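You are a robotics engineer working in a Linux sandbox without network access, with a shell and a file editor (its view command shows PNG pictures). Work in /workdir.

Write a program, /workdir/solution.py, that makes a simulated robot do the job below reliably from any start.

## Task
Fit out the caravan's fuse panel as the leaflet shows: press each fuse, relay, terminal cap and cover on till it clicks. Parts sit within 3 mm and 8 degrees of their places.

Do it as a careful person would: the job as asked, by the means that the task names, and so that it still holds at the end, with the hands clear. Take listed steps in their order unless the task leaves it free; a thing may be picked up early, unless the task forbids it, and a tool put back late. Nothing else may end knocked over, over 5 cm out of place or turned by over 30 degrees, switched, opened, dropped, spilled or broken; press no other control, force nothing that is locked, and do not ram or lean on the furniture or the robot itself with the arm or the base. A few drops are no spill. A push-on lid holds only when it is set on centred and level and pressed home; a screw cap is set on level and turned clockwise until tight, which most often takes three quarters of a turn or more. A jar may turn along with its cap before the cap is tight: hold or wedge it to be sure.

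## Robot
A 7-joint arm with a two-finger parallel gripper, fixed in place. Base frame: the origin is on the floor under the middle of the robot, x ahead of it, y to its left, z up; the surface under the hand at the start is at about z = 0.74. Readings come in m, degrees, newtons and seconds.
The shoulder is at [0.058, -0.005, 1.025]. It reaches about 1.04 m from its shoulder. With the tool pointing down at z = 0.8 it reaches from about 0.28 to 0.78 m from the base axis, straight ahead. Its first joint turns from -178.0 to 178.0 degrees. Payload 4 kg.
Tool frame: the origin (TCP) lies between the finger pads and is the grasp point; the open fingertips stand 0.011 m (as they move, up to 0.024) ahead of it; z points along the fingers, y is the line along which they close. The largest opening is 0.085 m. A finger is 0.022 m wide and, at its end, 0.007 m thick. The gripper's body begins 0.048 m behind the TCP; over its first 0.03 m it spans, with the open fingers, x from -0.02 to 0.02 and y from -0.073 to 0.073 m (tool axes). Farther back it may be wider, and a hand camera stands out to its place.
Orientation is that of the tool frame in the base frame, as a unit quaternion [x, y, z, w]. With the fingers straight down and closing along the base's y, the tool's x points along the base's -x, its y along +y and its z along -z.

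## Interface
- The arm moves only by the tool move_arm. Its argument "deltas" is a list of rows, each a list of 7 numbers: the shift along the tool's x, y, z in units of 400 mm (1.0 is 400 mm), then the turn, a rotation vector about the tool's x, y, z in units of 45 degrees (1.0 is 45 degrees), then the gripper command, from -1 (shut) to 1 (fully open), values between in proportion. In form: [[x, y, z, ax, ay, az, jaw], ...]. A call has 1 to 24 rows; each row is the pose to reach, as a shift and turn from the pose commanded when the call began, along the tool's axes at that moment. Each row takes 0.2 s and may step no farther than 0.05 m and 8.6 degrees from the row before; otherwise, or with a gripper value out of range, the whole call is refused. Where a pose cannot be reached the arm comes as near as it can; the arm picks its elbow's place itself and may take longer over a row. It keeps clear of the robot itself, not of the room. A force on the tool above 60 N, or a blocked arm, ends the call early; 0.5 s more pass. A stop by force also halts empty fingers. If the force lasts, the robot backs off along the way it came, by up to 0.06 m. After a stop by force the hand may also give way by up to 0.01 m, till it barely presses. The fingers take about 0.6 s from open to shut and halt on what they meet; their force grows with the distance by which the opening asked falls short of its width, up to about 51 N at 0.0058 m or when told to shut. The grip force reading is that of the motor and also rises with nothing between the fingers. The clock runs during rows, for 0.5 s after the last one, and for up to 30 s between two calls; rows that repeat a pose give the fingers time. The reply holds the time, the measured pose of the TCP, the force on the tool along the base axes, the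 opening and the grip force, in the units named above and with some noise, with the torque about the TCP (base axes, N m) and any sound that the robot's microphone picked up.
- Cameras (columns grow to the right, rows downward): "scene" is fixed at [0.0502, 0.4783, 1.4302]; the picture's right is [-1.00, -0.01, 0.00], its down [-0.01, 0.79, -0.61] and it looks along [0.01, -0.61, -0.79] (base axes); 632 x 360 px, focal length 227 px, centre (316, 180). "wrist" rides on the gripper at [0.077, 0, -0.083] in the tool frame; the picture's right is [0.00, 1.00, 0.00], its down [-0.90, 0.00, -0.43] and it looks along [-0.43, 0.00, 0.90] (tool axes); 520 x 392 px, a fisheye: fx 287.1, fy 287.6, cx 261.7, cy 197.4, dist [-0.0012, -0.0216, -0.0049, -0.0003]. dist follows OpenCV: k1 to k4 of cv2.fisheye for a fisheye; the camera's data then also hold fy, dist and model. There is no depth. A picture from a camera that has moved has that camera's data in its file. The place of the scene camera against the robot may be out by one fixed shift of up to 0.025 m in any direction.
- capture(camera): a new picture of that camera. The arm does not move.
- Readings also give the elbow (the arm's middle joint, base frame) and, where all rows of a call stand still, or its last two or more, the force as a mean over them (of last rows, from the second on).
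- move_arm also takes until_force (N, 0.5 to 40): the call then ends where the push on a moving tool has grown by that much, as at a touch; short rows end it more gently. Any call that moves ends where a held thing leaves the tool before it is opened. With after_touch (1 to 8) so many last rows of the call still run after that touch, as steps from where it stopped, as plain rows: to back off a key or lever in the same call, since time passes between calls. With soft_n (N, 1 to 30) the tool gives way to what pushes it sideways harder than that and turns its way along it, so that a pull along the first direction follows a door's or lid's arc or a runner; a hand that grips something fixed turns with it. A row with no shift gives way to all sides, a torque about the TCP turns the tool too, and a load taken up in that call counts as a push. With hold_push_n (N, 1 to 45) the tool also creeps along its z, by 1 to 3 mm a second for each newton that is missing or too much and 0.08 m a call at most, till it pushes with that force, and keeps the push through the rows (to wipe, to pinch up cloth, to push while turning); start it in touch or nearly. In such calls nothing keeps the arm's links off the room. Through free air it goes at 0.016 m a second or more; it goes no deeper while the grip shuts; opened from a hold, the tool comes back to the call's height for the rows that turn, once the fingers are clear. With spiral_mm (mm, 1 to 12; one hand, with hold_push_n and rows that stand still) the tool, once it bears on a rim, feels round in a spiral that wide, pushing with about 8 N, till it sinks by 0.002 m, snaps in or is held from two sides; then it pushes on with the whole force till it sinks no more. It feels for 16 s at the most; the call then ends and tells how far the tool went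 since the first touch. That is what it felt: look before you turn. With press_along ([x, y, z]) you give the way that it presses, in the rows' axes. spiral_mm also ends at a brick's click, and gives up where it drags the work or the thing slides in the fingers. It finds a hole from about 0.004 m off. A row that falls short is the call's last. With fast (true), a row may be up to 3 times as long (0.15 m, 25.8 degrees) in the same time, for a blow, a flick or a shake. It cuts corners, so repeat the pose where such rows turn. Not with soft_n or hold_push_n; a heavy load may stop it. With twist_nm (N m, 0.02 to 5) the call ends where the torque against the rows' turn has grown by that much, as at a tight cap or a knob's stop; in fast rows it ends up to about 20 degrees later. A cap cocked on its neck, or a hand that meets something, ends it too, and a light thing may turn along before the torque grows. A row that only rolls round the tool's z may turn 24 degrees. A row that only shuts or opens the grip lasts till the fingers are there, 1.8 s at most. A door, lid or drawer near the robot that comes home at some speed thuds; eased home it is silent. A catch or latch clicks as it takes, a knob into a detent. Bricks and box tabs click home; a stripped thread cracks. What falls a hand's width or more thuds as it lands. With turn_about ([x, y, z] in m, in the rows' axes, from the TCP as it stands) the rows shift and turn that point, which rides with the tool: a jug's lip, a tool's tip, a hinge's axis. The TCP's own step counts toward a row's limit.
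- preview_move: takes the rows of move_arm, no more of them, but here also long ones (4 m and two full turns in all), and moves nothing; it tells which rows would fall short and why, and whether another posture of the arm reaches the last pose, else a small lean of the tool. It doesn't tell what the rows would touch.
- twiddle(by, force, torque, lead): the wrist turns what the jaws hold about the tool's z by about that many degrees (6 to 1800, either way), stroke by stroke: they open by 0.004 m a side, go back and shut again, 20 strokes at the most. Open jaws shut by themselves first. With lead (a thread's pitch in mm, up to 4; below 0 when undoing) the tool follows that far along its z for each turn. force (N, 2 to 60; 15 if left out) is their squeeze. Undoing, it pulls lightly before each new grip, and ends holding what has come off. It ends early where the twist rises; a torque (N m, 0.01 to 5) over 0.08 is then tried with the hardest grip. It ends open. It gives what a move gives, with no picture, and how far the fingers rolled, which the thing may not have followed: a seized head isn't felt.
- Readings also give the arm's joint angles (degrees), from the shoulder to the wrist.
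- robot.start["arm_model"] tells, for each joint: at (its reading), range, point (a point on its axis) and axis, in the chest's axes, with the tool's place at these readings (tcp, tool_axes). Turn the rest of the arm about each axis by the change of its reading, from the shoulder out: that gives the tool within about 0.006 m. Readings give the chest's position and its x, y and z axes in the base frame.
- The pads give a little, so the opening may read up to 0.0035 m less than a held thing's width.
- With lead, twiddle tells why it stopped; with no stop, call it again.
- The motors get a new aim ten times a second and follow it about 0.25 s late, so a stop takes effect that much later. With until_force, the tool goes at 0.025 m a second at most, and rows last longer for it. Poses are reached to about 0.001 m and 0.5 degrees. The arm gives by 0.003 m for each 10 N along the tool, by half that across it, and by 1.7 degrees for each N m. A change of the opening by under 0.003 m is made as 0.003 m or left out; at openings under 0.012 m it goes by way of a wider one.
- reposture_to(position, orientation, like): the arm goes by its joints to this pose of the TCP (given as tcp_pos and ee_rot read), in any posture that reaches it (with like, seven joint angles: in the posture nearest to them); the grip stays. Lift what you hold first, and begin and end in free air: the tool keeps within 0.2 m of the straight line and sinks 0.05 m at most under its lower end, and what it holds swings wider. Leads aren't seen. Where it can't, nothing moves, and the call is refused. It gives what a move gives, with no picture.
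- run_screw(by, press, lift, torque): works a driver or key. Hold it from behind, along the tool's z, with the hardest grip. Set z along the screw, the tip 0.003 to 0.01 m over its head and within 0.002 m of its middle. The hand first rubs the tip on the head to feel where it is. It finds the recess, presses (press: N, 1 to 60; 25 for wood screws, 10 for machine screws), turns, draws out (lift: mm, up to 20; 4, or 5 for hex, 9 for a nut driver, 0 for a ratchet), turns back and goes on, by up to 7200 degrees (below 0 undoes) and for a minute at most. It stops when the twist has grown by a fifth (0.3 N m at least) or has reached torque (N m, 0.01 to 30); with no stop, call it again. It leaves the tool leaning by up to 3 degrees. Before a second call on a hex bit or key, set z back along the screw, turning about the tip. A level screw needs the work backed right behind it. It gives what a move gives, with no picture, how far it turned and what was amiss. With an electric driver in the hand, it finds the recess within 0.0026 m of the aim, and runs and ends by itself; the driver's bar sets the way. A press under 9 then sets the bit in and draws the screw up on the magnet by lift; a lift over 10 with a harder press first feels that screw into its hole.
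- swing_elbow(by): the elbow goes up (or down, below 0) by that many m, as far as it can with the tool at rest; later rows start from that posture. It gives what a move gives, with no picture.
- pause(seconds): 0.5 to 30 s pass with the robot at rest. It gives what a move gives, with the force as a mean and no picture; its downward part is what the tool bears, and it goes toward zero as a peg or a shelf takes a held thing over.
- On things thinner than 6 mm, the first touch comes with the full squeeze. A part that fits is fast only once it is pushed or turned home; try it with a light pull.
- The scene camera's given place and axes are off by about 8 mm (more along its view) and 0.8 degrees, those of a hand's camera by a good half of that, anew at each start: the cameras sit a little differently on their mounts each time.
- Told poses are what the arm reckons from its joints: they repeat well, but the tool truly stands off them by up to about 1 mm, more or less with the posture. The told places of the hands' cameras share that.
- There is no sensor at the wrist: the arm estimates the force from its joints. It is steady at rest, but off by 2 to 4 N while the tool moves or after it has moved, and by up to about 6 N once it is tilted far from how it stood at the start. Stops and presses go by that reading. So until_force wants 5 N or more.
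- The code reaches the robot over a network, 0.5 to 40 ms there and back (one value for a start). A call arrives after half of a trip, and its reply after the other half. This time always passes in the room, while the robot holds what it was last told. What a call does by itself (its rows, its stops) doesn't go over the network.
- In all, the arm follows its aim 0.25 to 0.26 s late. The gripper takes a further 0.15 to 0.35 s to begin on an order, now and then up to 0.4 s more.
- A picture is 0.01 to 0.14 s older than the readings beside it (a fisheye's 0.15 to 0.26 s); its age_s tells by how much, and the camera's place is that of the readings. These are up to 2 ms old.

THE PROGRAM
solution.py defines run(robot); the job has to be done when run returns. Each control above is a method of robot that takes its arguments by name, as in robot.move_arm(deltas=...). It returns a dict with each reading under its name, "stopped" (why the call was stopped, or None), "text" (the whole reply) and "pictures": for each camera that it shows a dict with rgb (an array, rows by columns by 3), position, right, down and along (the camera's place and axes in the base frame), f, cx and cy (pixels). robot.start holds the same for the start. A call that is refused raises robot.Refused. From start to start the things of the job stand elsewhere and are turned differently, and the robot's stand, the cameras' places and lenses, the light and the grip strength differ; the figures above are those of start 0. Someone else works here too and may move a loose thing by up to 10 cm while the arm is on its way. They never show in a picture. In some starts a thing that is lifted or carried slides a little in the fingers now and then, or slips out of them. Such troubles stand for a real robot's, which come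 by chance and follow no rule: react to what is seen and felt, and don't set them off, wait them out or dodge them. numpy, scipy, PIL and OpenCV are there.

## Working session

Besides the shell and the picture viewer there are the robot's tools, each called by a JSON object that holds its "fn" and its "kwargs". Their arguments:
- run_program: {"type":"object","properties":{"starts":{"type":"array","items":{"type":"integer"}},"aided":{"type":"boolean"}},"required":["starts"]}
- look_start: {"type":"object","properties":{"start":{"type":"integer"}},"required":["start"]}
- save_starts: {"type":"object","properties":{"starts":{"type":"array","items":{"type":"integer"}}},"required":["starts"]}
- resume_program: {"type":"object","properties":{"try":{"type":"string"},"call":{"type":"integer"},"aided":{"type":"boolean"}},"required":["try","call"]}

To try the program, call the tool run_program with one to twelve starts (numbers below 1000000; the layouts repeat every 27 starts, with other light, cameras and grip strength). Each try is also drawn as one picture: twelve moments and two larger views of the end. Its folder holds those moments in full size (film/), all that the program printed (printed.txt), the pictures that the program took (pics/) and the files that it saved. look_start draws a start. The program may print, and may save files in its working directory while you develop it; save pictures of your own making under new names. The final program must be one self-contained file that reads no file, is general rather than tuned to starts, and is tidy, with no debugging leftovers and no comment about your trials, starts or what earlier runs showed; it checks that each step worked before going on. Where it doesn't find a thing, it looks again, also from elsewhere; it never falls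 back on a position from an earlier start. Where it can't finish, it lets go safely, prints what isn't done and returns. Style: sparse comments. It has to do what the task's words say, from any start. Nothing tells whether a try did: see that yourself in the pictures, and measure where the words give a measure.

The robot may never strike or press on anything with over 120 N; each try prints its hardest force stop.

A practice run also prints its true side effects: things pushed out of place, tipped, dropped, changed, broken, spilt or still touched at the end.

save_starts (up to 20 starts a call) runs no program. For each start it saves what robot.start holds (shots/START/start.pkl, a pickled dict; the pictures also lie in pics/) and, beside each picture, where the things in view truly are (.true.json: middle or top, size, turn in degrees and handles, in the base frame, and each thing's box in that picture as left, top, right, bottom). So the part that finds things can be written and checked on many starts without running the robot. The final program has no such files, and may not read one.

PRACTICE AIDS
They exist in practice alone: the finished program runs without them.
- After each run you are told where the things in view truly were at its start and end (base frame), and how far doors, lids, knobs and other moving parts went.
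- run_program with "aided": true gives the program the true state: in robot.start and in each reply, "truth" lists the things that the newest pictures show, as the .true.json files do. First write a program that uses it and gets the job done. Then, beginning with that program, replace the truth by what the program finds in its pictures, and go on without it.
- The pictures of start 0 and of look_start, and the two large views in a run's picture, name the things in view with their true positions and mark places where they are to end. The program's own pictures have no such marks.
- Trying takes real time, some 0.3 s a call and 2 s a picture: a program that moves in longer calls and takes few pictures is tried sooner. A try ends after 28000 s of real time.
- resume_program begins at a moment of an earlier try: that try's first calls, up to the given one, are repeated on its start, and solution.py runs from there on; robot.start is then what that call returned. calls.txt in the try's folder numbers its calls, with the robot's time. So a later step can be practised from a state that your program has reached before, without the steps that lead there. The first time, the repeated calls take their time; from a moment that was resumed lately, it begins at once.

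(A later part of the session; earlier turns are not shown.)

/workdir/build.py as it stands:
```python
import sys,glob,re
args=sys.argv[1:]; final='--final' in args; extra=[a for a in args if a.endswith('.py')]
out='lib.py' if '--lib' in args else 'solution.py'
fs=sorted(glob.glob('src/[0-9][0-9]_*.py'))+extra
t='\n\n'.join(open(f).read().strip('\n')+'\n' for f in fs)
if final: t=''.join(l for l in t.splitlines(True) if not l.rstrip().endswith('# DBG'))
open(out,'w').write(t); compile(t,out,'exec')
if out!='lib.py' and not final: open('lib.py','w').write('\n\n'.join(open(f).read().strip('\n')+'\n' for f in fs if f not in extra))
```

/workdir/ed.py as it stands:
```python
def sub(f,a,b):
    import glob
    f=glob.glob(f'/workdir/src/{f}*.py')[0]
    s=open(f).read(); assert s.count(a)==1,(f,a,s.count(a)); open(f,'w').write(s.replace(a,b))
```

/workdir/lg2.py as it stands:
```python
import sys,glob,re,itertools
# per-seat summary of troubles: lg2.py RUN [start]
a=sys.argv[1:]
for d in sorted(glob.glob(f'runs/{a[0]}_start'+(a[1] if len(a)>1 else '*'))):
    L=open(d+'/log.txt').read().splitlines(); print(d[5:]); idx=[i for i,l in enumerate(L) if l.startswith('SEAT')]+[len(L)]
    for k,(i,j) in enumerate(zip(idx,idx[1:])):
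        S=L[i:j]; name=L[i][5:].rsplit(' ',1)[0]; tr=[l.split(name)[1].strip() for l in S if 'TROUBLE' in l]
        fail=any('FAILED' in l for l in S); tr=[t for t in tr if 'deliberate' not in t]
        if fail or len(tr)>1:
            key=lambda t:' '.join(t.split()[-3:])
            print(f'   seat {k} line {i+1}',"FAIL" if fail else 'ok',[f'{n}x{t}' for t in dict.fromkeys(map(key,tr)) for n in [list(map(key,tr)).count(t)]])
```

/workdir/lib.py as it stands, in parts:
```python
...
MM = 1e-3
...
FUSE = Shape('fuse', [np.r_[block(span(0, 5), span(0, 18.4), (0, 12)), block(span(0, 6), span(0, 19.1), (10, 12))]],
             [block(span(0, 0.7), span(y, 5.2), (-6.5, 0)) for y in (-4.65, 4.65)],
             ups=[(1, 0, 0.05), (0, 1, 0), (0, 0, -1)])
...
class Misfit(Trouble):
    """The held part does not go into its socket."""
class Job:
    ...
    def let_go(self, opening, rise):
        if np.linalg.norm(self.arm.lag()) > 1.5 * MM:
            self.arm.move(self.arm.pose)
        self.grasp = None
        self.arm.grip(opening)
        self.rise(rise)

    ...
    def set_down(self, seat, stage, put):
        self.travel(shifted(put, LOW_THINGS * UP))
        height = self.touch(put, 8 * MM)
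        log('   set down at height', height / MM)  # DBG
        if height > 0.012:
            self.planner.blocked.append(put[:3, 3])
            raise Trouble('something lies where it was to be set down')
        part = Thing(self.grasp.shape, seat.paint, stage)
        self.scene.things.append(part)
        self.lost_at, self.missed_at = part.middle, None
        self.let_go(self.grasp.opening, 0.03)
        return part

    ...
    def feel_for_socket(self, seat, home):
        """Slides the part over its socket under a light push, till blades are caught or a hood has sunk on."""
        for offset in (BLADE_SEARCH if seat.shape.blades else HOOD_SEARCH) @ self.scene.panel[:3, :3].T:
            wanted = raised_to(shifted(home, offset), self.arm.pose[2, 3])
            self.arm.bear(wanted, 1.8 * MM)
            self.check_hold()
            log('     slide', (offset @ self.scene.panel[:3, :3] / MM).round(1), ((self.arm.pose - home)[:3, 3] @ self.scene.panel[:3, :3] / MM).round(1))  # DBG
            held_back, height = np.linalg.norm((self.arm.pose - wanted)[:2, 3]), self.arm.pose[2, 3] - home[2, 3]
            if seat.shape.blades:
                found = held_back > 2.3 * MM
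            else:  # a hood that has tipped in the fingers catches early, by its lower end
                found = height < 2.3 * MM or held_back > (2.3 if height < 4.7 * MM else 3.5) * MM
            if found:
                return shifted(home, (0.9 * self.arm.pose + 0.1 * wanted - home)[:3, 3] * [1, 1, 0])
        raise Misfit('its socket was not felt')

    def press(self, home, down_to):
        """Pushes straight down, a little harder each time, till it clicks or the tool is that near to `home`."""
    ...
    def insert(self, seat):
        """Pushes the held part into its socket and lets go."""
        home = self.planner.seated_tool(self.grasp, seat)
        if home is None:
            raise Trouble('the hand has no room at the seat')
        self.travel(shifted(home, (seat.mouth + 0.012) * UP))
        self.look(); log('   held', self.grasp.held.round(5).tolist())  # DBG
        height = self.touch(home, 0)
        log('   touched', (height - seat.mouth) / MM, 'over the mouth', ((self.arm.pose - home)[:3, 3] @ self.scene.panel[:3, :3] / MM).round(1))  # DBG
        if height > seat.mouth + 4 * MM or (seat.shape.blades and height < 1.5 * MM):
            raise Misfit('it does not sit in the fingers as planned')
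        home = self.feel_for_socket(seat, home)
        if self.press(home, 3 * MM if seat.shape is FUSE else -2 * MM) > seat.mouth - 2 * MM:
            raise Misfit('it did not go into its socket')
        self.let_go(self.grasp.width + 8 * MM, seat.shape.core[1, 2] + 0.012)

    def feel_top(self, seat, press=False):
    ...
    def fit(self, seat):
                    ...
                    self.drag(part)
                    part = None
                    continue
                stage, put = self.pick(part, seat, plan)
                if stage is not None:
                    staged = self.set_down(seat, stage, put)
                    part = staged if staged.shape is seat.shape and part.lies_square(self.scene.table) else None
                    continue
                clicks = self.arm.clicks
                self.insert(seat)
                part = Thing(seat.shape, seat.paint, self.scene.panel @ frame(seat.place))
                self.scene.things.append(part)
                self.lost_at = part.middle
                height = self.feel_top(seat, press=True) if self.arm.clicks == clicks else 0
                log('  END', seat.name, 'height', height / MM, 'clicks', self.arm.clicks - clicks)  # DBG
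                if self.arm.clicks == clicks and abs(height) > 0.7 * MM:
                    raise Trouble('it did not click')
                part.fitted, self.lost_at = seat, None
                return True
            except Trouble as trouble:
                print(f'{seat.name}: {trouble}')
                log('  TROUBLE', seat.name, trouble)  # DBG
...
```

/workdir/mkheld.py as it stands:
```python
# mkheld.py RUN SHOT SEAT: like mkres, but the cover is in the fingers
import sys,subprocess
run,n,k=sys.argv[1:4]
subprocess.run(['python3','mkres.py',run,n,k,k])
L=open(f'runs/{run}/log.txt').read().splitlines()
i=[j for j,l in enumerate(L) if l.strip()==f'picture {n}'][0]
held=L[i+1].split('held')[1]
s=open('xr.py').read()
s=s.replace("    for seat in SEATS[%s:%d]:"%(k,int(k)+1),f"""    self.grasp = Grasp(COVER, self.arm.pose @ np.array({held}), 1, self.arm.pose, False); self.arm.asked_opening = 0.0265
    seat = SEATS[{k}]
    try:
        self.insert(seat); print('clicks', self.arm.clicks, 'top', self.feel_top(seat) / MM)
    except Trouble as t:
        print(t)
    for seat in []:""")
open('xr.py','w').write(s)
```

```bash
cd /workdir && grep -E "touched|slide|press|top felt" runs/039_start105/log.txt | sed -E 's/ +/ /g' | tr '\n' ';' | cut -c1-1500
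```

```text
 touched 3.201 over the mouth [ 0.1 0.3 10.4]; slide [0. 0. 0.] [0.7 0. 9.2]; slide [-0. -1.3 0. ] [ 0.3 -0.4 8.1]; slide [0. 0. 0.] [ 0.5 -0.2 6.7]; slide [0. 1.3 0. ] [0.5 0.4 5.6]; slide [0. 0. 0.] [0.5 0.4 5.4]; slide [1.3 0. 0. ] [0.5 0.3 5.3]; slide [2.6 0. 0. ] [0.6 0.3 5.4]; slide [3.9 0. 0. ] [1.5 0. 5.4]; slide [2.6 0. 0. ] [1.5 0.1 5.4]; slide [1.3 0. 0. ] [0.4 0.1 5.4]; slide [0. 0. 0.] [0.4 0.1 5.4]; slide [-1.3 -0. 0. ] [0.4 0.1 5.4]; slide [-2.6 -0. 0. ] [0.4 0.2 5.4]; slide [-3.9 -0. 0. ] [0.3 0.2 5.4]; press [ 0.5 -0.1 5.4] [-0.9 -4.9 10.7]; press [ 0.5 -0.1 5.3] [-0.8 -4.5 15.4]; press [ 0.6 -0.1 5.2] [-0.6 -3.9 18.6]; press [0.6 0. 5.1] [-2.1 -4.7 24. ]; press [0.5 0. 4.9] [-1.5 -4. 26.5]; top felt 0;
```

```bash
cd /workdir && cat > e39.py <<'E'
from ed import sub
sub('70',"else:  # a hood that has tipped in the fingers catches early, by its lower end","else:  # a hood that has slid down in the fingers is on while the tool still stands high")
sub('70',"        if height > 0.012:\n","        if height > 0.012 and len(self.planner.blocked) < 2:  # the same at a third place is due to the grip\n")
sub('70',"        if height > seat.mouth + 4 * MM or (seat.shape.blades and height < 1.5 * MM):\n",
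"        if not (1.5 * MM < height < seat.mouth + 4 * MM if seat.shape.blades else height < seat.mouth + 9 * MM):\n")
sub('70','''        home = self.feel_for_socket(seat, home)
        if self.press(home, 3 * MM if seat.shape is FUSE else -2 * MM) > seat.mouth - 2 * MM:
            raise Misfit('it did not go into its socket')
        self.let_go(self.grasp.width + 8 * MM, seat.shape.core[1, 2] + 0.012)
''','''        clicks = self.arm.clicks
        height = self.press(self.feel_for_socket(seat, home), 3 * MM if seat.shape is FUSE else -2 * MM)
        if self.arm.clicks == clicks and height > seat.mouth - 2 * MM:
            raise Misfit('it did not go into its socket')
        self.let_go(self.grasp.width + 8 * MM, seat.shape.core[1, 2] + 0.012)
''')
E
python3 e39.py && python3 build.py --lib && python3 mkheld.py 035_start106 106 15 && python3 build.py xr.py
```

```text
(no output)
```

{"fn": "resume_program", "kwargs": {"try": "035_start106", "call": 756}}

```text
start 106: the program ran to its end; ended at 1005 s after 29 calls; force stops 0; side effects: none; picture: runs/040_start106/film.png
truly, at the start (base frame, m): orange fuse middle [0.464, 0.249, 0.743], turned 69.0 degrees; blue fuse middle [0.653, 0.078, 0.743], turned 160.0 degrees; red fuse middle [0.651, 0.165, 0.743], turned 132.0 degrees; green fuse middle [0.538, 0.459, 0.743], turned -69.0 degrees; orange fuse middle [0.649, -0.131, 0.743], turned -12.0 degrees; yellow fuse middle [0.404, 0.117, 0.743], turned 109.0 degrees; red fuse middle [0.678, 0.035, 0.743], turned 14.0 degrees; black relay middle [0.376, -0.15, 0.748], turned -168.0 degrees; purple relay middle [0.668, -0.364, 0.748], turned -18.0 degrees; black relay middle [0.736, -0.291, 0.748], turned -43.0 degrees; red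 terminal cap middle [0.472, -0.326, 0.751], turned 149.0 degrees; black terminal cap middle [0.711, -0.414, 0.751], turned -150.0 degrees; fuse cover middle [0.594, 0.336, 0.752], turned -74.0 degrees; fuse cover middle [0.701, 0.339, 0.752], turned -90.0 degrees; fuse holder middle [0.525, 0.335, 0.746], turned -90.0 degrees
truly, at the end (base frame, m): red fuse middle [0.52, 0.054, 0.779], turned 90.0 degrees; orange fuse middle [0.58, 0.132, 0.779], turned -90.0 degrees; blue fuse middle [0.58, 0.106, 0.778], turned -90.0 degrees; red fuse middle [0.58, 0.158, 0.778], turned -90.0 degrees; yellow fuse middle [0.58, 0.054, 0.778], turned -90.0 degrees; blue fuse middle [0.52, 0.158, 0.779], turned -90.0 degrees; green fuse middle [0.52, 0.132, 0.779], turned -90.0 degrees; orange fuse middle [0.52, 0.106, 0.778], turned -90.0 degrees; yellow fuse middle [0.52, 0.08, 0.778], turned -90.0 degrees; red fuse middle [0.58, 0.08, 0.779], turned -90.0 degrees; black relay middle [0.594, -0.002, 0.787], turned -90.0 degrees; purple relay middle [0.55, -0.002, 0.787], turned -90.0 degrees; black relay middle [0.506, -0.002, 0.787], turned -90.0 degrees; red terminal cap middle [0.58, -0.058, 0.779], turned 150.0 degrees; black terminal cap middle [0.52, -0.058, 0.779], turned 153.0 degrees; fuse cover middle [0.58, 0.106, 0.781], turned -90.0 degrees
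clicks 1 top -0.40000000000006697
Every part has clicked home.
```

```bash
cd /workdir && grep -E "touched|press|top felt" runs/040_start106/log.txt | sed -E 's/ +/ /g' | tr '\n' ';' | cut -c1-1000; python3 mkheld.py 035_start103 97 15 && python3 build.py xr.py
```

```text
 touched 4.3 over the mouth [ 0.2 0.1 11.5]; press [ 0.5 -0. 6.5] [-0.9 -0.8 9.9]; press [ 0.7 -0.2 6.3] [-0.7 -0.8 13.2]; press [ 0.7 -0.1 5.6] [-1.2 -0.3 15.5]; top felt -0.4;
```

{"fn": "resume_program", "kwargs": {"try": "035_start103", "call": 724}}

```text
start 103: the program ran to its end; ended at 957 s after 27 calls; force stops 0; side effects: none; picture: runs/041_start103/film.png
truly, at the start (base frame, m): red fuse middle [0.391, -0.125, 0.743], turned 159.0 degrees; orange fuse middle [0.45, -0.154, 0.743], turned 15.0 degrees; blue fuse middle [0.333, 0.18, 0.743], turned 48.0 degrees; red fuse middle [0.68, 0.336, 0.743], turned -3.0 degrees; blue fuse middle [0.701, -0.267, 0.743], turned -13.0 degrees; green fuse middle [0.692, 0.194, 0.743], turned -159.0 degrees; orange fuse middle [0.46, -0.098, 0.743], turned 178.0 degrees; yellow fuse middle [0.445, 0.137, 0.743], turned 99.0 degrees; red fuse middle [0.325, -0.291, 0.743], turned -3.0 degrees; black relay middle [0.619, -0.456, 0.748], turned 7.0 degrees; purple relay middle [0.364, -0.187, 0.748], turned 105.0 degrees; black relay middle [0.685, -0.15, 0.748], turned 84.0 degrees; red terminal cap middle [0.54, -0.477, 0.751], turned -11.0 degrees; black terminal cap middle [0.647, -0.204, 0.751], turned -110.0 degrees; fuse cover middle [0.429, 0.031, 0.752], turned -98.0 degrees; fuse cover middle [0.633, 0.175, 0.752], turned -73.0 degrees
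truly, at the end (base frame, m): red fuse middle [0.58, 0.058, 0.778], turned -90.0 degrees; orange fuse middle [0.52, 0.006, 0.778], turned -90.0 degrees; blue fuse middle [0.52, 0.058, 0.778], turned -90.0 degrees; red fuse middle [0.58, -0.02, 0.779], turned -90.0 degrees; yellow fuse middle [0.52, -0.02, 0.779], turned -90.0 degrees; blue fuse middle [0.58, 0.006, 0.778], turned -90.0 degrees; green fuse middle [0.52, 0.032, 0.779], turned -90.0 degrees; orange fuse middle [0.58, 0.032, 0.778], turned -90.0 degrees; yellow fuse middle [0.581, -0.046, 0.779], turned -90.0 degrees; red fuse middle [0.52, -0.046, 0.778], turned -90.0 degrees; black relay middle [0.506, -0.102, 0.787], turned -90.0 degrees; purple relay middle [0.55, -0.102, 0.787], turned -90.0 degrees; black relay middle [0.594, -0.102, 0.787], turned -90.0 degrees; red terminal cap middle [0.58, -0.158, 0.779], turned 12.0 degrees; black terminal cap middle [0.52, -0.158, 0.779], turned -116.0 degrees; fuse cover middle [0.58, 0.006, 0.781], turned -90.0 degrees
clicks 1 top -0.29999999999996696
Every part has clicked home.
```

```bash
cd /workdir && grep -E "touched|press|top felt" runs/041_start103/log.txt | sed -E 's/ +/ /g' | tr '\n' ';' | cut -c1-1000; python3 build.py; cat x7.py
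```

```text
 touched 3.1 over the mouth [-0.3 -0.4 10.3]; press [-0.7 -0.4 8.9] [0.2 2.2 7.8]; press [-0.7 -0.3 8.6] [-0.7 2.1 12.6]; press [-0.7 -0.2 8.6] [-0.5 2. 16.4]; press [-0.7 -0.3 8.5] [-0.6 2.1 20.9]; press [-0.7 -0.2 8.4] [-1.3 1.9 24.2]; press [-0.4 -0.3 8. ] [-0.6 1.5 26.7]; press [-0.8 -0.7 6.9] [-0.1 1.4 28.4]; top felt -0.3;
_insert, _look, _fit = Job.insert, Job.look, Job.fit
DROPS = (1, 4, 7, 8, 9, 12, 15, 16)
def truth(self, tag):
    r = self.robot.capture(camera='wrist').get('truth')
    r = r['things'] if isinstance(r, dict) else r
    for t in r or []:
        if tag in t['name'] and abs(t['centre'][2] - (0.781 if 'cover' in tag else 0)) >= 0: log('  TRUTH', t['name'], t['centre'], t['yaw'], t.get('tilt'), t['foot_top_z'])
def insert(self, seat):
    done = self.__dict__.setdefault('dropped', set()); k = SEATS.index(seat)
    if k in done or k not in DROPS:
        return _insert(self, seat)
    done.add(k)
    rnd = np.random.default_rng(int(abs(self.scene.panel[0, 3] * 1e7)) + len(done))
    home = self.planner.seated_tool(self.grasp, seat)
    goal = shifted(home, (seat.mouth + 0.015) * UP)
    start = self.arm.aim
    p = goal[:3, 3] + unit(start[:3, 3] - goal[:3, 3]) * rnd.uniform(0, 0.11) + np.r_[rnd.uniform(-0.02, 0.02, 2), 0]
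    tilt = rnd.uniform(0, 15) if seat.shape is COVER else rnd.uniform(5, 30)
    T = frame([*p[:2], goal[2, 3] + 0.022], turn(*(tilt * bearing(heading(p) - 90 + rnd.uniform(-60, 60)))) @ turn(z=rnd.uniform(-50, 50)) @ goal[:3, :3])
    self.travel(T)
    self.lost_at = apply(self.arm.pose @ self.grasp.held, self.grasp.shape.middle)
    log('  DROP', tilt, self.lost_at, apply(inverse(self.scene.panel), self.lost_at))
    self.grasp = None
    self.arm.asked_opening = 0.06
    d = 0.02 * bearing(rnd.uniform(0, 360)) + 0.004 * UP
    self.arm.send([shifted(T, k * d) for k in (0, 0.5, 1, 2)])
    raise Slip('deliberate drop')
def fit(self, seat):
    if not _fit(self, seat):
        log('  FAILED', seat.name); print('FAILED', seat.name)
        self.leave(seat); self.lost_at = None
        if 'truth' in self.robot.start:
            self.travel(self.overhead(0.5, heading(self.scene.panel[:3, 3]), 1.02, 15), FULL_OPENING); self.look(); truth(self, (seat.paint + ' ' if seat.paint != 'clear' else '') + seat.shape.name)
    return True
Job.insert, Job.fit = insert, fit
_print = print
def print(*a):
    if a[0].startswith(('FAILED', 'Not done')): _print(*a)
```

```bash
cd /workdir && python3 build.py && rm -rf src_042 && cp -r src src_042 && tail -5 solution.py
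```

```text
    try:
        left = Job(robot).run()
        print('Not done: ' + '; '.join(seat.name for seat in left) if left else 'Every part has clicked home.')
    except Trouble as trouble:
        print(f'Not done: the panel is not fitted out, since {trouble}.')
```

{"fn": "run_program", "kwargs": {"starts": [114,115,116,117,118,119,120,121,122,123,124,125]}}

```text
start 114: the program ran to its end; ended at 998 s after 764 calls; force stops 0; side effects: none; picture: runs/042_start114/film.png
truly, at the start (base frame, m): red fuse middle [0.549, -0.427, 0.743], turned 178.0 degrees; orange fuse middle [0.672, 0.095, 0.743], turned -104.0 degrees; blue fuse middle [0.339, 0.321, 0.743], turned 12.0 degrees; red fuse middle [0.404, 0.1, 0.743], turned 8.0 degrees; yellow fuse middle [0.619, -0.369, 0.743], turned 105.0 degrees; blue fuse middle [0.428, -0.352, 0.743], turned -8.0 degrees; green fuse middle [0.554, 0.157, 0.744], turned 86.0 degrees; orange fuse middle [0.704, -0.166, 0.743], turned 72.0 degrees; yellow fuse middle [0.503, 0.251, 0.743], turned 84.0 degrees; red fuse middle [0.677, -0.208, 0.743], turned 109.0 degrees; black relay middle [0.417, -0.43, 0.748], turned -79.0 degrees; purple relay middle [0.653, 0.026, 0.748], turned 14.0 degrees; black relay middle [0.681, -0.09, 0.748], turned -65.0 degrees; red terminal cap middle [0.407, -0.076, 0.751], turned -157.0 degrees; black terminal cap middle [0.604, -0.181, 0.751], turned 47.0 degrees; fuse cover middle [0.619, 0.287, 0.752], turned -77.0 degrees
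truly, at the end (base frame, m): red fuse middle [0.52, 0.004, 0.778], turned -90.0 degrees; blue fuse middle [0.58, 0.056, 0.779], turned -90.0 degrees; yellow fuse middle [0.52, 0.03, 0.778], turned -90.0 degrees; blue fuse middle [0.52, 0.108, 0.778], turned 90.0 degrees; green fuse middle [0.52, 0.082, 0.779], turned -90.0 degrees; orange fuse middle [0.52, 0.056, 0.779], turned -90.0 degrees; yellow fuse middle [0.58, 0.004, 0.778], turned -90.0 degrees; red fuse middle [0.58, 0.03, 0.779], turned -90.0 degrees; black relay middle [0.506, -0.052, 0.787], turned -90.0 degrees; purple relay middle [0.55, -0.052, 0.787], turned -90.0 degrees; black relay middle [0.594, -0.052, 0.787], turned -90.0 degrees; red terminal cap middle [0.58, -0.108, 0.779], turned -168.0 degrees; black terminal cap middle [0.52, -0.108, 0.779], turned 38.0 degrees; fuse cover middle [0.58, 0.056, 0.781], turned -90.0 degrees; fuse cover middle [0.52, 0.056, 0.781], turned -90.0 degrees; fuse holder middle [0.542, 0.322, 0.746], turned -98.0 degrees
blue fuse in place 1 of the front row: the fingers did not close on it squarely
blue fuse in place 1 of the front row: the part slipped out of the fingers
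orange fuse in place 3 of the front row: the part slipped out of the fingers
cover of the front row: the part slipped out of the fingers
Every part has clicked home.

start 115: the program ran to its end; ended at 960 s after 716 calls; force stops 0; side effects: none; picture: runs/042_start115/film.png
truly, at the start (base frame, m): red fuse middle [0.44, -0.164, 0.743], turned 133.0 degrees; orange fuse middle [0.555, 0.137, 0.743], turned 95.0 degrees; blue fuse middle [0.679, -0.082, 0.743], turned -119.0 degrees; red fuse middle [0.766, 0.227, 0.743], turned 86.0 degrees; yellow fuse middle [0.708, -0.184, 0.743], turned 108.0 degrees; blue fuse middle [0.489, -0.544, 0.743], turned 58.0 degrees; green fuse middle [0.649, 0.24, 0.743], turned 134.0 degrees; yellow fuse middle [0.438, 0.059, 0.743], turned -163.0 degrees; red fuse middle [0.378, -0.121, 0.743], turned 91.0 degrees; black relay middle [0.566, -0.582, 0.748], turned -108.0 degrees; purple relay middle [0.635, -0.09, 0.748], turned 81.0 degrees; black relay middle [0.629, -0.212, 0.748], turned -88.0 degrees; red terminal cap middle [0.737, -0.353, 0.751], turned -132.0 degrees; black terminal cap middle [0.369, -0.507, 0.751], turned -21.0 degrees; fuse cover middle [0.648, 0.321, 0.752], turned -32.0 degrees; fuse cover middle [0.668, 0.086, 0.752], turned -96.0 degrees
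truly, at the end (base frame, m): red fuse middle [0.58, -0.02, 0.779], turned -90.0 degrees; orange fuse middle [0.58, 0.032, 0.779], turned -90.0 degrees; blue fuse middle [0.58, 0.006, 0.779], turned -90.0 degrees; red fuse middle [0.58, 0.058, 0.779], turned -90.0 degrees; yellow fuse middle [0.52, -0.02, 0.778], turned -90.0 degrees; blue fuse middle [0.52, 0.058, 0.778], turned -90.0 degrees; green fuse middle [0.52, 0.032, 0.778], turned -90.0 degrees; orange fuse middle [0.52, 0.006, 0.779], turned -90.0 degrees; yellow fuse middle [0.58, -0.046, 0.779], turned -90.0 degrees; red fuse middle [0.52, -0.046, 0.778], turned -90.0 degrees; black relay middle [0.506, -0.102, 0.787], turned -90.0 degrees; purple relay middle [0.55, -0.102, 0.787], turned -90.0 degrees; black relay middle [0.594, -0.102, 0.787], turned -90.0 degrees; red terminal cap middle [0.58, -0.158, 0.779], turned 175.0 degrees; black terminal cap middle [0.52, -0.158, 0.779], turned 13.0 degrees; fuse cover middle [0.52, 0.006, 0.781], turned -90.0 degrees
Every part has clicked home.

start 116: the program ran to its end; ended at 1047 s after 815 calls; force stops 0; side effects: none; picture: runs/042_start116/film.png
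truly, at the start (base frame, m): red fuse middle [0.179, -0.512, 0.743], turned -24.0 degrees; orange fuse middle [0.637, -0.087, 0.743], turned -135.0 degrees; blue fuse middle [0.331, -0.365, 0.743], turned -103.0 degrees; yellow fuse middle [0.195, -0.69, 0.743], turned -130.0 degrees; blue fuse middle [0.359, -0.31, 0.743], turned -112.0 degrees; green fuse middle [0.679, -0.199, 0.743], turned 82.0 degrees; orange fuse middle [0.272, -0.585, 0.743], turned -176.0 degrees; yellow fuse middle [0.493, -0.2, 0.743], turned 125.0 degrees; red fuse middle [0.374, -0.674, 0.743], turned -91.0 degrees; black relay middle [0.579, -0.468, 0.748], turned -26.0 degrees; purple relay middle [0.359, -0.798, 0.748], turned 29.0 degrees; black relay middle [0.607, -0.419, 0.748], turned 8.0 degrees; red terminal cap middle [0.441, -0.547, 0.751], turned 171.0 degrees; black terminal cap middle [0.236, -0.76, 0.751], turned 149.0 degrees; fuse cover middle [0.567, -0.073, 0.752], turned 43.0 degrees; fuse cover middle [0.842, -0.185, 0.752], turned 180.0 degrees
truly, at the end (base frame, m): red fuse middle [0.477, -0.33, 0.778], turned -135.0 degrees; orange fuse middle [0.574, -0.317, 0.778], turned -135.0 degrees; blue fuse middle [0.55, -0.256, 0.778], turned 45.0 degrees; yellow fuse middle [0.495, -0.311, 0.778], turned -135.0 degrees; blue fuse middle [0.556, -0.335, 0.778], turned -135.0 degrees; green fuse middle [0.531, -0.274, 0.779], turned -135.0 degrees; orange fuse middle [0.513, -0.293, 0.778], turned -135.0 degrees; yellow fuse middle [0.519, -0.372, 0.778], turned -135.0 degrees; red fuse middle [0.537, -0.353, 0.779], turned -135.0 degrees; black relay middle [0.489, -0.421, 0.787], turned -135.0 degrees; purple relay middle [0.458, -0.39, 0.787], turned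 -135.0 degrees; black relay middle [0.427, -0.359, 0.787], turned -135.0 degrees; red terminal cap middle [0.44, -0.451, 0.779], turned 150.0 degrees; black terminal cap middle [0.397, -0.409, 0.779], turned 88.0 degrees; fuse cover middle [0.556, -0.335, 0.781], turned 45.0 degrees; fuse cover middle [0.513, -0.293, 0.781], turned 45.0 degrees
blue fuse in place 1 of the front row: the part slipped out of the fingers
Every part has clicked home.

start 117: the program ran to its end; ended at 983 s after 758 calls; force stops 0; side effects: none; picture: runs/042_start117/film.png
truly, at the start (base frame, m): red fuse middle [0.481, -0.109, 0.743], turned 5.0 degrees; orange fuse middle [0.385, 0.286, 0.743], turned -162.0 degrees; blue fuse middle [0.682, 0.208, 0.743], turned -107.0 degrees; red fuse middle [0.616, 0.348, 0.743], turned 31.0 degrees; yellow fuse middle [0.416, -0.248, 0.743], turned 153.0 degrees; blue fuse middle [0.443, 0.157, 0.743], turned -84.0 degrees; green fuse middle [0.684, 0.517, 0.743], turned -135.0 degrees; orange fuse middle [0.613, -0.35, 0.743], turned 38.0 degrees; yellow fuse middle [0.695, 0.154, 0.743], turned -54.0 degrees; red fuse middle [0.546, -0.02, 0.743], turned -76.0 degrees; black relay middle [0.421, 0.117, 0.748], turned 12.0 degrees; purple relay middle [0.664, -0.025, 0.748], turned -39.0 degrees; black relay middle [0.799, -0.312, 0.748], turned 46.0 degrees; red terminal cap middle [0.593, -0.309, 0.751], turned -177.0 degrees; black terminal cap middle [0.439, 0.003, 0.751], turned 33.0 degrees; fuse cover middle [0.587, 0.462, 0.752], turned 85.0 degrees
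truly, at the end (base frame, m): red fuse middle [0.52, 0.154, 0.778], turned -90.0 degrees; orange fuse middle [0.58, 0.232, 0.778], turned -90.0 degrees; blue fuse middle [0.58, 0.206, 0.778], turned -90.0 degrees; red fuse middle [0.579, 0.258, 0.779], turned -90.0 degrees; yellow fuse middle [0.52, 0.18, 0.779], turned -90.0 degrees; blue fuse middle [0.52, 0.258, 0.778], turned -90.0 degrees; green fuse middle [0.52, 0.232, 0.778], turned -90.0 degrees; orange fuse middle [0.52, 0.206, 0.779], turned -90.0 degrees; yellow fuse middle [0.58, 0.154, 0.778], turned -90.0 degrees; red fuse middle [0.58, 0.18, 0.779], turned -90.0 degrees; black relay middle [0.594, 0.098, 0.787], turned -90.0 degrees; purple relay middle [0.55, 0.098, 0.787], turned -90.0 degrees; black relay middle [0.506, 0.098, 0.787], turned -90.0 degrees; red terminal cap middle [0.58, 0.042, 0.779], turned 179.0 degrees; black terminal cap middle [0.52, 0.042, 0.779], turned 2.0 degrees; fuse cover middle [0.52, 0.206, 0.781], turned 90.0 degrees
Every part has clicked home.

start 118: the program ran to its end; ended at 1022 s after 788 calls; force stops 0; side effects: none; picture: runs/042_start118/film.png
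truly, at the start (base frame, m): red fuse middle [0.671, -0.155, 0.743], turned 27.0 degrees; orange fuse middle [0.695, 0.022, 0.743], turned -48.0 degrees; blue fuse middle [0.471, 0.197, 0.743], turned 35.0 degrees; red fuse middle [0.349, 0.024, 0.743], turned 170.0 degrees; yellow fuse middle [0.592, -0.164, 0.743], turned 161.0 degrees; blue fuse middle [0.682, -0.209, 0.743], turned -152.0 degrees; green fuse middle [0.615, 0.369, 0.743], turned -120.0 degrees; orange fuse middle [0.72, -0.436, 0.743], turned -1.0 degrees; yellow fuse middle [0.641, 0.027, 0.743], turned 149.0 degrees; red fuse middle [0.654, -0.081, 0.743], turned 162.0 degrees; black relay middle [0.342, -0.114, 0.748], turned -27.0 degrees; purple relay middle [0.704, -0.396, 0.748], turned 11.0 degrees; black relay middle [0.509, -0.491, 0.748], turned -136.0 degrees; red terminal cap middle [0.601, -0.408, 0.751], turned 97.0 degrees; black terminal cap middle [0.676, -0.313, 0.751], turned 35.0 degrees; fuse cover middle [0.666, 0.323, 0.752], turned 177.0 degrees
truly, at the end (base frame, m): red fuse middle [0.52, 0.004, 0.779], turned -90.0 degrees; orange fuse middle [0.58, 0.082, 0.778], turned -90.0 degrees; blue fuse middle [0.581, 0.056, 0.779], turned -90.0 degrees; red fuse middle [0.58, 0.03, 0.779], turned -90.0 degrees; yellow fuse middle [0.52, 0.03, 0.779], turned -90.0 degrees; blue fuse middle [0.52, 0.108, 0.778], turned -90.0 degrees; green fuse middle [0.52, 0.082, 0.779], turned -90.0 degrees; orange fuse middle [0.519, 0.056, 0.779], turned -90.0 degrees; yellow fuse middle [0.58, 0.004, 0.779], turned -90.0 degrees; red fuse middle [0.58, 0.108, 0.778], turned -90.0 degrees; black relay middle [0.594, -0.052, 0.787], turned -90.0 degrees; purple relay middle [0.55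, -0.052, 0.787], turned -90.0 degrees; black relay middle [0.506, -0.052, 0.787], turned -90.0 degrees; red terminal cap middle [0.58, -0.108, 0.779], turned 102.0 degrees; black terminal cap middle [0.52, -0.108, 0.779], turned 19.0 degrees; fuse cover middle [0.58, 0.056, 0.781], turned 90.0 degrees
red fuse in place 4 of the back row: the part slipped out of the fingers
red fuse in place 5 of the front row: the part slipped out of the fingers
red fuse in place 5 of the front row: it does not lie where it was expected
Every part has clicked home.

start 119: the program ran to its end; ended at 996 s after 758 calls; force stops 0; side effects: none; picture: runs/042_start119/film.png
truly, at the start (base frame, m): red fuse middle [0.53, -0.203, 0.745], turned -150.0 degrees; orange fuse middle [0.632, 0.341, 0.743], turned -45.0 degrees; blue fuse middle [0.405, -0.053, 0.743], turned -15.0 degrees; red fuse middle [0.565, 0.353, 0.743], turned 167.0 degrees; yellow fuse middle [0.7, -0.257, 0.743], turned -70.0 degrees; blue fuse middle [0.693, -0.32, 0.743], turned 77.0 degrees; green fuse middle [0.609, 0.261, 0.743], turned 92.0 degrees; orange fuse middle [0.454, -0.286, 0.743], turned 82.0 degrees; red fuse middle [0.429, -0.377, 0.743], turned -111.0 degrees; black relay middle [0.438, -0.555, 0.748], turned -7.0 degrees; purple relay middle [0.533, -0.499, 0.748], turned 116.0 degrees; black relay middle [0.455, -0.235, 0.748], turned 179.0 degrees; red terminal cap middle [0.624, -0.468, 0.751], turned 156.0 degrees; black terminal cap middle [0.435, -0.175, 0.751], turned 147.0 degrees; fuse cover middle [0.624, 0.168, 0.752], turned 136.0 degrees; fuse cover middle [0.404, 0.118, 0.752], turned 92.0 degrees
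truly, at the end (base frame, m): red fuse middle [0.58, 0.058, 0.779], turned -90.0 degrees; orange fuse middle [0.58, 0.032, 0.778], turned -90.0 degrees; blue fuse middle [0.58, 0.006, 0.778], turned -90.0 degrees; red fuse middle [0.58, -0.02, 0.779], turned -90.0 degrees; yellow fuse middle [0.58, -0.046, 0.779], turned -90.0 degrees; blue fuse middle [0.52, 0.058, 0.779], turned -90.0 degrees; green fuse middle [0.52, 0.032, 0.779], turned -90.0 degrees; orange fuse middle [0.52, 0.006, 0.779], turned -90.0 degrees; yellow fuse middle [0.52, -0.02, 0.779], turned -90.0 degrees; red fuse middle [0.52, -0.046, 0.779], turned -90.0 degrees; black relay middle [0.506, -0.102, 0.787], turned -90.0 degrees; purple relay middle [0.55, -0.102, 0.787], turned -90.0 degrees; black relay middle [0.594, -0.101, 0.787], turned -90.0 degrees; red terminal cap middle [0.58, -0.158, 0.779], turned 165.0 degrees; black terminal cap middle [0.52, -0.158, 0.779], turned 143.0 degrees; fuse cover middle [0.58, 0.006, 0.781], turned 90.0 degrees
black relay in socket 3: a finger came down on something
Every part has clicked home.

start 120: the program ran to its end; ended at 1136 s after 849 calls; force stops 0; side effects: none; picture: runs/042_start120/film.png
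truly, at the start (base frame, m): red fuse middle [0.441, -0.019, 0.743], turned -77.0 degrees; orange fuse middle [0.319, 0.379, 0.743], turned 52.0 degrees; blue fuse middle [0.669, 0.419, 0.743], turned 78.0 degrees; red fuse middle [0.683, 0.119, 0.743], turned -68.0 degrees; yellow fuse middle [0.647, -0.111, 0.743], turned 102.0 degrees; blue fuse middle [0.396, -0.217, 0.743], turned 137.0 degrees; green fuse middle [0.437, 0.175, 0.743], turned 101.0 degrees; orange fuse middle [0.783, -0.235, 0.743], turned -146.0 degrees; yellow fuse middle [0.724, 0.453, 0.743], turned -70.0 degrees; red fuse middle [0.406, 0.041, 0.743], turned 9.0 degrees; black relay middle [0.663, 0.04, 0.748], turned -88.0 degrees; purple relay middle [0.615, -0.2, 0.753], turned -8.0 degrees; black relay middle [0.451, -0.26, 0.748], turned 174.0 degrees; red terminal cap middle [0.625, -0.318, 0.751], turned -67.0 degrees; black terminal cap middle [0.661, -0.417, 0.751], turned -139.0 degrees; fuse cover middle [0.67, 0.239, 0.752], turned 92.0 degrees
truly, at the end (base frame, m): red fuse middle [0.58, 0.08, 0.778], turned -90.0 degrees; orange fuse middle [0.58, 0.132, 0.778], turned -90.0 degrees; blue fuse middle [0.58, 0.106, 0.779], turned -90.0 degrees; red fuse middle [0.58, 0.158, 0.778], turned -90.0 degrees; yellow fuse middle [0.58, 0.054, 0.779], turned -90.0 degrees; blue fuse middle [0.52, 0.158, 0.778], turned -90.0 degrees; green fuse middle [0.52, 0.132, 0.778], turned -90.0 degrees; orange fuse middle [0.52, 0.106, 0.779], turned 90.0 degrees; yellow fuse middle [0.52, 0.08, 0.779], turned -90.0 degrees; red fuse middle [0.52, 0.054, 0.779], turned -90.0 degrees; black relay middle [0.594, -0.002, 0.787], turned -90.0 degrees; purple relay middle [0.55, -0.002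, 0.787], turned -90.0 degrees; black relay middle [0.506, -0.002, 0.787], turned -90.0 degrees; red terminal cap middle [0.58, -0.058, 0.779], turned -74.0 degrees; black terminal cap middle [0.52, -0.058, 0.779], turned -137.0 degrees; fuse cover middle [0.58, 0.106, 0.781], turned 90.0 degrees
red fuse in place 1 of the back row: it did not click
red fuse in place 1 of the back row: the fingers did not close on it squarely
orange fuse in place 2 of the back row: the part slipped out of the fingers
orange fuse in place 3 of the front row: the part slipped out of the fingers
black relay in socket 3: the part slipped out of the fingers
Every part has clicked home.

start 121: the program ran to its end; ended at 993 s after 731 calls; force stops 0; side effects: none; picture: runs/042_start121/film.png
truly, at the start (base frame, m): red fuse middle [0.468, -0.201, 0.743], turned 141.0 degrees; orange fuse middle [0.626, 0.402, 0.743], turned 113.0 degrees; blue fuse middle [0.635, 0.054, 0.743], turned 111.0 degrees; red fuse middle [0.706, 0.337, 0.743], turned 106.0 degrees; yellow fuse middle [0.412, -0.342, 0.743], turned -62.0 degrees; blue fuse middle [0.682, -0.324, 0.743], turned 37.0 degrees; green fuse middle [0.635, 0.273, 0.743], turned 152.0 degrees; orange fuse middle [0.75, -0.406, 0.743], turned 133.0 degrees; yellow fuse middle [0.589, 0.256, 0.743], turned 73.0 degrees; red fuse middle [0.673, -0.272, 0.743], turned -94.0 degrees; black relay middle [0.572, -0.286, 0.748], turned -25.0 degrees; purple relay middle [0.735, -0.261, 0.748], turned -131.0 degrees; black relay middle [0.599, -0.123, 0.748], turned -104.0 degrees; red terminal cap middle [0.352, -0.165, 0.751], turned 79.0 degrees; black terminal cap middle [0.344, -0.237, 0.751], turned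 111.0 degrees; fuse cover middle [0.391, 0.359, 0.752], turned -75.0 degrees
truly, at the end (base frame, m): red fuse middle [0.58, 0.08, 0.778], turned -90.0 degrees; orange fuse middle [0.58, 0.132, 0.779], turned -90.0 degrees; blue fuse middle [0.58, 0.106, 0.778], turned -90.0 degrees; red fuse middle [0.58, 0.158, 0.778], turned -90.0 degrees; yellow fuse middle [0.52, 0.08, 0.779], turned -90.0 degrees; blue fuse middle [0.52, 0.158, 0.778], turned -90.0 degrees; green fuse middle [0.52, 0.132, 0.778], turned -90.0 degrees; orange fuse middle [0.52, 0.106, 0.779], turned -90.0 degrees; yellow fuse middle [0.58, 0.054, 0.778], turned -90.0 degrees; red fuse middle [0.52, 0.054, 0.778], turned -90.0 degrees; black relay middle [0.506, -0.002, 0.787], turned -90.0 degrees; purple relay middle [0.55, -0.002, 0.787], turned -90.0 degrees; black relay middle [0.594, -0.002, 0.787], turned -90.0 degrees; red terminal cap middle [0.58, -0.058, 0.779], turned 82.0 degrees; black terminal cap middle [0.52, -0.058, 0.779], turned 108.0 degrees; fuse cover middle [0.58, 0.106, 0.781], turned -90.0 degrees
blue fuse in place 1 of the front row: the part slipped out of the fingers
Every part has clicked home.

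start 122: the program ran to its end; ended at 1022 s after 764 calls; force stops 0; side effects: none; picture: runs/042_start122/film.png
truly, at the start (base frame, m): red fuse middle [0.449, 0.062, 0.743], turned -102.0 degrees; orange fuse middle [0.619, 0.204, 0.743], turned -118.0 degrees; red fuse middle [0.373, 0.421, 0.743], turned -41.0 degrees; yellow fuse middle [0.694, -0.313, 0.743], turned 175.0 degrees; blue fuse middle [0.674, -0.244, 0.743], turned 81.0 degrees; green fuse middle [0.655, 0.155, 0.743], turned 101.0 degrees; orange fuse middle [0.457, -0.188, 0.743], turned 106.0 degrees; yellow fuse middle [0.471, 0.219, 0.743], turned 130.0 degrees; red fuse middle [0.406, -0.354, 0.743], turned -98.0 degrees; black relay middle [0.37, -0.006, 0.748], turned 42.0 degrees; purple relay middle [0.58, -0.398, 0.748], turned 99.0 degrees; black relay middle [0.706, -0.403, 0.748], turned 79.0 degrees; red terminal cap middle [0.785, -0.27, 0.751], turned -19.0 degrees; black terminal cap middle [0.698, -0.066, 0.751], turned -101.0 degrees; fuse cover middle [0.627, 0.467, 0.752], turned 86.0 degrees; fuse cover middle [0.724, 0.397, 0.752], turned 134.0 degrees
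truly, at the end (base frame, m): red fuse middle [0.58, 0.158, 0.778], turned -90.0 degrees; orange fuse middle [0.579, 0.132, 0.779], turned -90.0 degrees; blue fuse middle [0.58, 0.106, 0.779], turned -90.0 degrees; red fuse middle [0.58, 0.08, 0.778], turned -90.0 degrees; yellow fuse middle [0.52, 0.08, 0.779], turned -90.0 degrees; blue fuse middle [0.52, 0.158, 0.779], turned -90.0 degrees; green fuse middle [0.52, 0.132, 0.779], turned -90.0 degrees; orange fuse middle [0.52, 0.106, 0.779], turned -90.0 degrees; yellow fuse middle [0.58, 0.054, 0.778], turned -90.0 degrees; red fuse middle [0.52, 0.054, 0.778], turned -90.0 degrees; black relay middle [0.594, -0.002, 0.787], turned -90.0 degrees; purple relay middle [0.55, -0.002, 0.787], turned -90.0 degrees; black relay middle [0.506, -0.002, 0.787], turned -90.0 degrees; red terminal cap middle [0.58, -0.058, 0.779], turned -136.0 degrees; black terminal cap middle [0.52, -0.058, 0.779], turned -133.0 degrees; fuse cover middle [0.52, 0.106, 0.781], turned 90.0 degrees
blue fuse in place 3 of the back row: it did not click
Every part has clicked home.

start 123: the program ran to its end; ended at 1104 s after 795 calls; force stops 0; side effects: none; picture: runs/042_start123/film.png
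truly, at the start (base frame, m): red fuse middle [0.754, 0.083, 0.743], turned 49.0 degrees; orange fuse middle [0.727, 0.157, 0.743], turned -173.0 degrees; blue fuse middle [0.474, 0.095, 0.743], turned -173.0 degrees; red fuse middle [0.697, 0.05, 0.743], turned 139.0 degrees; yellow fuse middle [0.583, -0.405, 0.743], turned 25.0 degrees; blue fuse middle [0.799, -0.195, 0.743], turned -79.0 degrees; green fuse middle [0.524, 0.37, 0.743], turned 43.0 degrees; orange fuse middle [0.772, -0.259, 0.743], turned -122.0 degrees; yellow fuse middle [0.476, 0.282, 0.743], turned -29.0 degrees; red fuse middle [0.472, 0.17, 0.743], turned 68.0 degrees; black relay middle [0.498, -0.219, 0.748], turned 7.0 degrees; purple relay middle [0.703, -0.058, 0.748], turned -154.0 degrees; black relay middle [0.652, -0.381, 0.748], turned 41.0 degrees; red terminal cap middle [0.623, -0.082, 0.751], turned -180.0 degrees; black terminal cap middle [0.723, -0.137, 0.751], turned 15.0 degrees; fuse cover middle [0.674, 0.359, 0.752], turned 69.0 degrees
truly, at the end (base frame, m): red fuse middle [0.57, 0.104, 0.778], turned -90.0 degrees; orange fuse middle [0.63, 0.182, 0.779], turned -90.0 degrees; blue fuse middle [0.63, 0.156, 0.779], turned -90.0 degrees; red fuse middle [0.63, 0.13, 0.779], turned -90.0 degrees; yellow fuse middle [0.57, 0.13, 0.779], turned 90.0 degrees; blue fuse middle [0.569, 0.208, 0.779], turned -90.0 degrees; green fuse middle [0.57, 0.182, 0.779], turned -90.0 degrees; orange fuse middle [0.57, 0.156, 0.778], turned -90.0 degrees; yellow fuse middle [0.63, 0.104, 0.778], turned -90.0 degrees; red fuse middle [0.63, 0.208, 0.778], turned -90.0 degrees; black relay middle [0.644, 0.048, 0.787], turned -90.0 degrees; purple relay middle [0.6, 0.048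, 0.787], turned -90.0 degrees; black relay middle [0.556, 0.048, 0.787], turned -90.0 degrees; red terminal cap middle [0.63, -0.008, 0.779], turned 158.0 degrees; black terminal cap middle [0.57, -0.008, 0.779], turned -11.0 degrees; fuse cover middle [0.63, 0.156, 0.781], turned 90.0 degrees
blue fuse in place 1 of the front row: the fingers did not close on it squarely
yellow fuse in place 4 of the front row: the part slipped out of the fingers
Every part has clicked home.

start 124: the program ran to its end; ended at 1023 s after 766 calls; force stops 0; side effects: none; picture: runs/042_start124/film.png
truly, at the start (base frame, m): red fuse middle [0.403, -0.316, 0.743], turned -98.0 degrees; orange fuse middle [0.437, -0.271, 0.743], turned -60.0 degrees; blue fuse middle [0.432, -0.146, 0.743], turned 84.0 degrees; red fuse middle [0.693, -0.236, 0.743], turned 147.0 degrees; yellow fuse middle [0.138, -0.623, 0.743], turned -121.0 degrees; blue fuse middle [0.302, -0.445, 0.743], turned 82.0 degrees; green fuse middle [0.623, -0.099, 0.743], turned -63.0 degrees; orange fuse middle [0.273, -0.49, 0.743], turned -44.0 degrees; red fuse middle [0.178, -0.801, 0.743], turned 117.0 degrees; black relay middle [0.184, -0.497, 0.748], turned -152.0 degrees; purple relay middle [0.425, -0.581, 0.748], turned -4.0 degrees; black relay middle [0.219, -0.773, 0.748], turned -13.0 degrees; red terminal cap middle [0.249, -0.413, 0.751], turned 11.0 degrees; black terminal cap middle [0.168, -0.549, 0.751], turned -22.0 degrees; fuse cover middle [0.588, -0.405, 0.752], turned 60.0 degrees; fuse cover middle [0.798, -0.197, 0.752], turned -149.0 degrees
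truly, at the end (base frame, m): red fuse middle [0.557, -0.334, 0.779], turned -135.0 degrees; orange fuse middle [0.539, -0.352, 0.778], turned -135.0 degrees; blue fuse middle [0.515, -0.292, 0.779], turned -135.0 degrees; red fuse middle [0.502, -0.389, 0.778], turned -135.0 degrees; yellow fuse middle [0.46, -0.347, 0.779], turned -135.0 degrees; blue fuse middle [0.52, -0.371, 0.779], turned -135.0 degrees; green fuse middle [0.496, -0.31, 0.778], turned -135.0 degrees; orange fuse middle [0.478, -0.328, 0.779], turned -135.0 degrees; yellow fuse middle [0.484, -0.408, 0.778], turned -135.0 degrees; red fuse middle [0.441, -0.365, 0.778], turned -135.0 degrees; black relay middle [0.454, -0.457, 0.787], turned -135.0 degrees; purple relay middle [0.423, -0.425, 0.787], turned -135.0 degrees; black relay middle [0.391, -0.394, 0.787], turned -135.0 degrees; red terminal cap middle [0.404, -0.487, 0.779], turned -1.0 degrees; black terminal cap middle [0.362, -0.444, 0.779], turned -12.0 degrees; fuse cover middle [0.52, -0.371, 0.781], turned 45.0 degrees
blue fuse in place 3 of the back row: the part slipped out of the fingers
Every part has clicked home.

start 125: the program ran to its end; ended at 926 s after 706 calls; force stops 0; side effects: none; picture: runs/042_start125/film.png
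truly, at the start (base frame, m): red fuse middle [0.693, 0.204, 0.743], turned -49.0 degrees; orange fuse middle [0.699, 0.367, 0.743], turned 60.0 degrees; blue fuse middle [0.407, 0.664, 0.743], turned 2.0 degrees; red fuse middle [0.425, 0.416, 0.743], turned -71.0 degrees; yellow fuse middle [0.316, -0.088, 0.743], turned -113.0 degrees; blue fuse middle [0.429, -0.04, 0.743], turned -53.0 degrees; green fuse middle [0.357, 0.307, 0.743], turned 75.0 degrees; orange fuse middle [0.404, 0.259, 0.743], turned 115.0 degrees; yellow fuse middle [0.542, 0.665, 0.743], turned -160.0 degrees; black relay middle [0.587, -0.158, 0.748], turned -77.0 degrees; purple relay middle [0.713, -0.111, 0.748], turned 150.0 degrees; black relay middle [0.662, -0.254, 0.748], turned 158.0 degrees; red terminal cap middle [0.472, 0.071, 0.751], turned 88.0 degrees; black terminal cap middle [0.672, 0.152, 0.751], turned -34.0 degrees; fuse cover middle [0.595, 0.546, 0.752], turned -81.0 degrees; fuse cover middle [0.72, 0.49, 0.752], turned 171.0 degrees
truly, at the end (base frame, m): red fuse middle [0.58, 0.28, 0.778], turned -90.0 degrees; orange fuse middle [0.579, 0.332, 0.778], turned -90.0 degrees; blue fuse middle [0.52, 0.358, 0.778], turned -90.0 degrees; red fuse middle [0.58, 0.358, 0.78], turned -90.0 degrees; yellow fuse middle [0.52, 0.28, 0.778], turned -90.0 degrees; blue fuse middle [0.58, 0.306, 0.78], turned -90.0 degrees; green fuse middle [0.52, 0.332, 0.778], turned -90.0 degrees; orange fuse middle [0.52, 0.306, 0.779], turned -90.0 degrees; yellow fuse middle [0.579, 0.254, 0.779], turned -90.0 degrees; red fuse middle [0.519, 0.254, 0.779], turned -90.0 degrees; black relay middle [0.594, 0.198, 0.787], turned -90.0 degrees; purple relay middle [0.55, 0.198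, 0.787], turned -90.0 degrees; black relay middle [0.506, 0.198, 0.787], turned -90.0 degrees; red terminal cap middle [0.58, 0.142, 0.779], turned 42.0 degrees; black terminal cap middle [0.52, 0.142, 0.779], turned -76.0 degrees; fuse cover middle [0.52, 0.306, 0.781], turned -90.0 degrees
Every part has clicked home.
```

```bash
cd /workdir && python3 lg2.py 042 && for s in $(seq 114 125); do echo -n "$s: "; grep -h "END" runs/042_start$s/log.txt | awk '{c+=$NF; n++} END {printf "%d ends, %d clicks; ", n, c}'; done; echo; ls runs/042_start114 runs/042_start114/film | grep -v pkl | tr '\n' ' '; diff -r src src_042 && echo same
```

```text
042_start114
   seat 5 line 684 ok ['1xon it squarely', '1xof the fingers']
042_start115
042_start116
042_start117
042_start118
   seat 9 line 936 ok ['1xof the fingers', '1xit was expected']
042_start119
042_start120
   seat 0 line 395 ok ['1xdid not click', '1xon it squarely']
042_start121
042_start122
042_start123
042_start124
042_start125
114: 17 ends, 17 clicks; 115: 17 ends, 17 clicks; 116: 17 ends, 17 clicks; 117: 17 ends, 17 clicks; 118: 17 ends, 17 clicks; 119: 17 ends, 17 clicks; 120: 18 ends, 17 clicks; 121: 17 ends, 17 clicks; 122: 18 ends, 17 clicks; 123: 17 ends, 17 clicks; 124: 17 ends, 17 clicks; 125: 17 ends, 17 clicks; 
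runs/042_start114: calls.txt film film.png log.txt pics printed.txt solution.py  runs/042_start114/film: 00_0s.png 01_42s.png 02_90s.png 03_129s.png 04_183s.png 05_253s.png 06_313s.png 07_435s.png 08_597s.png 09_738s.png 10_862s.png 11_998s.png same
```

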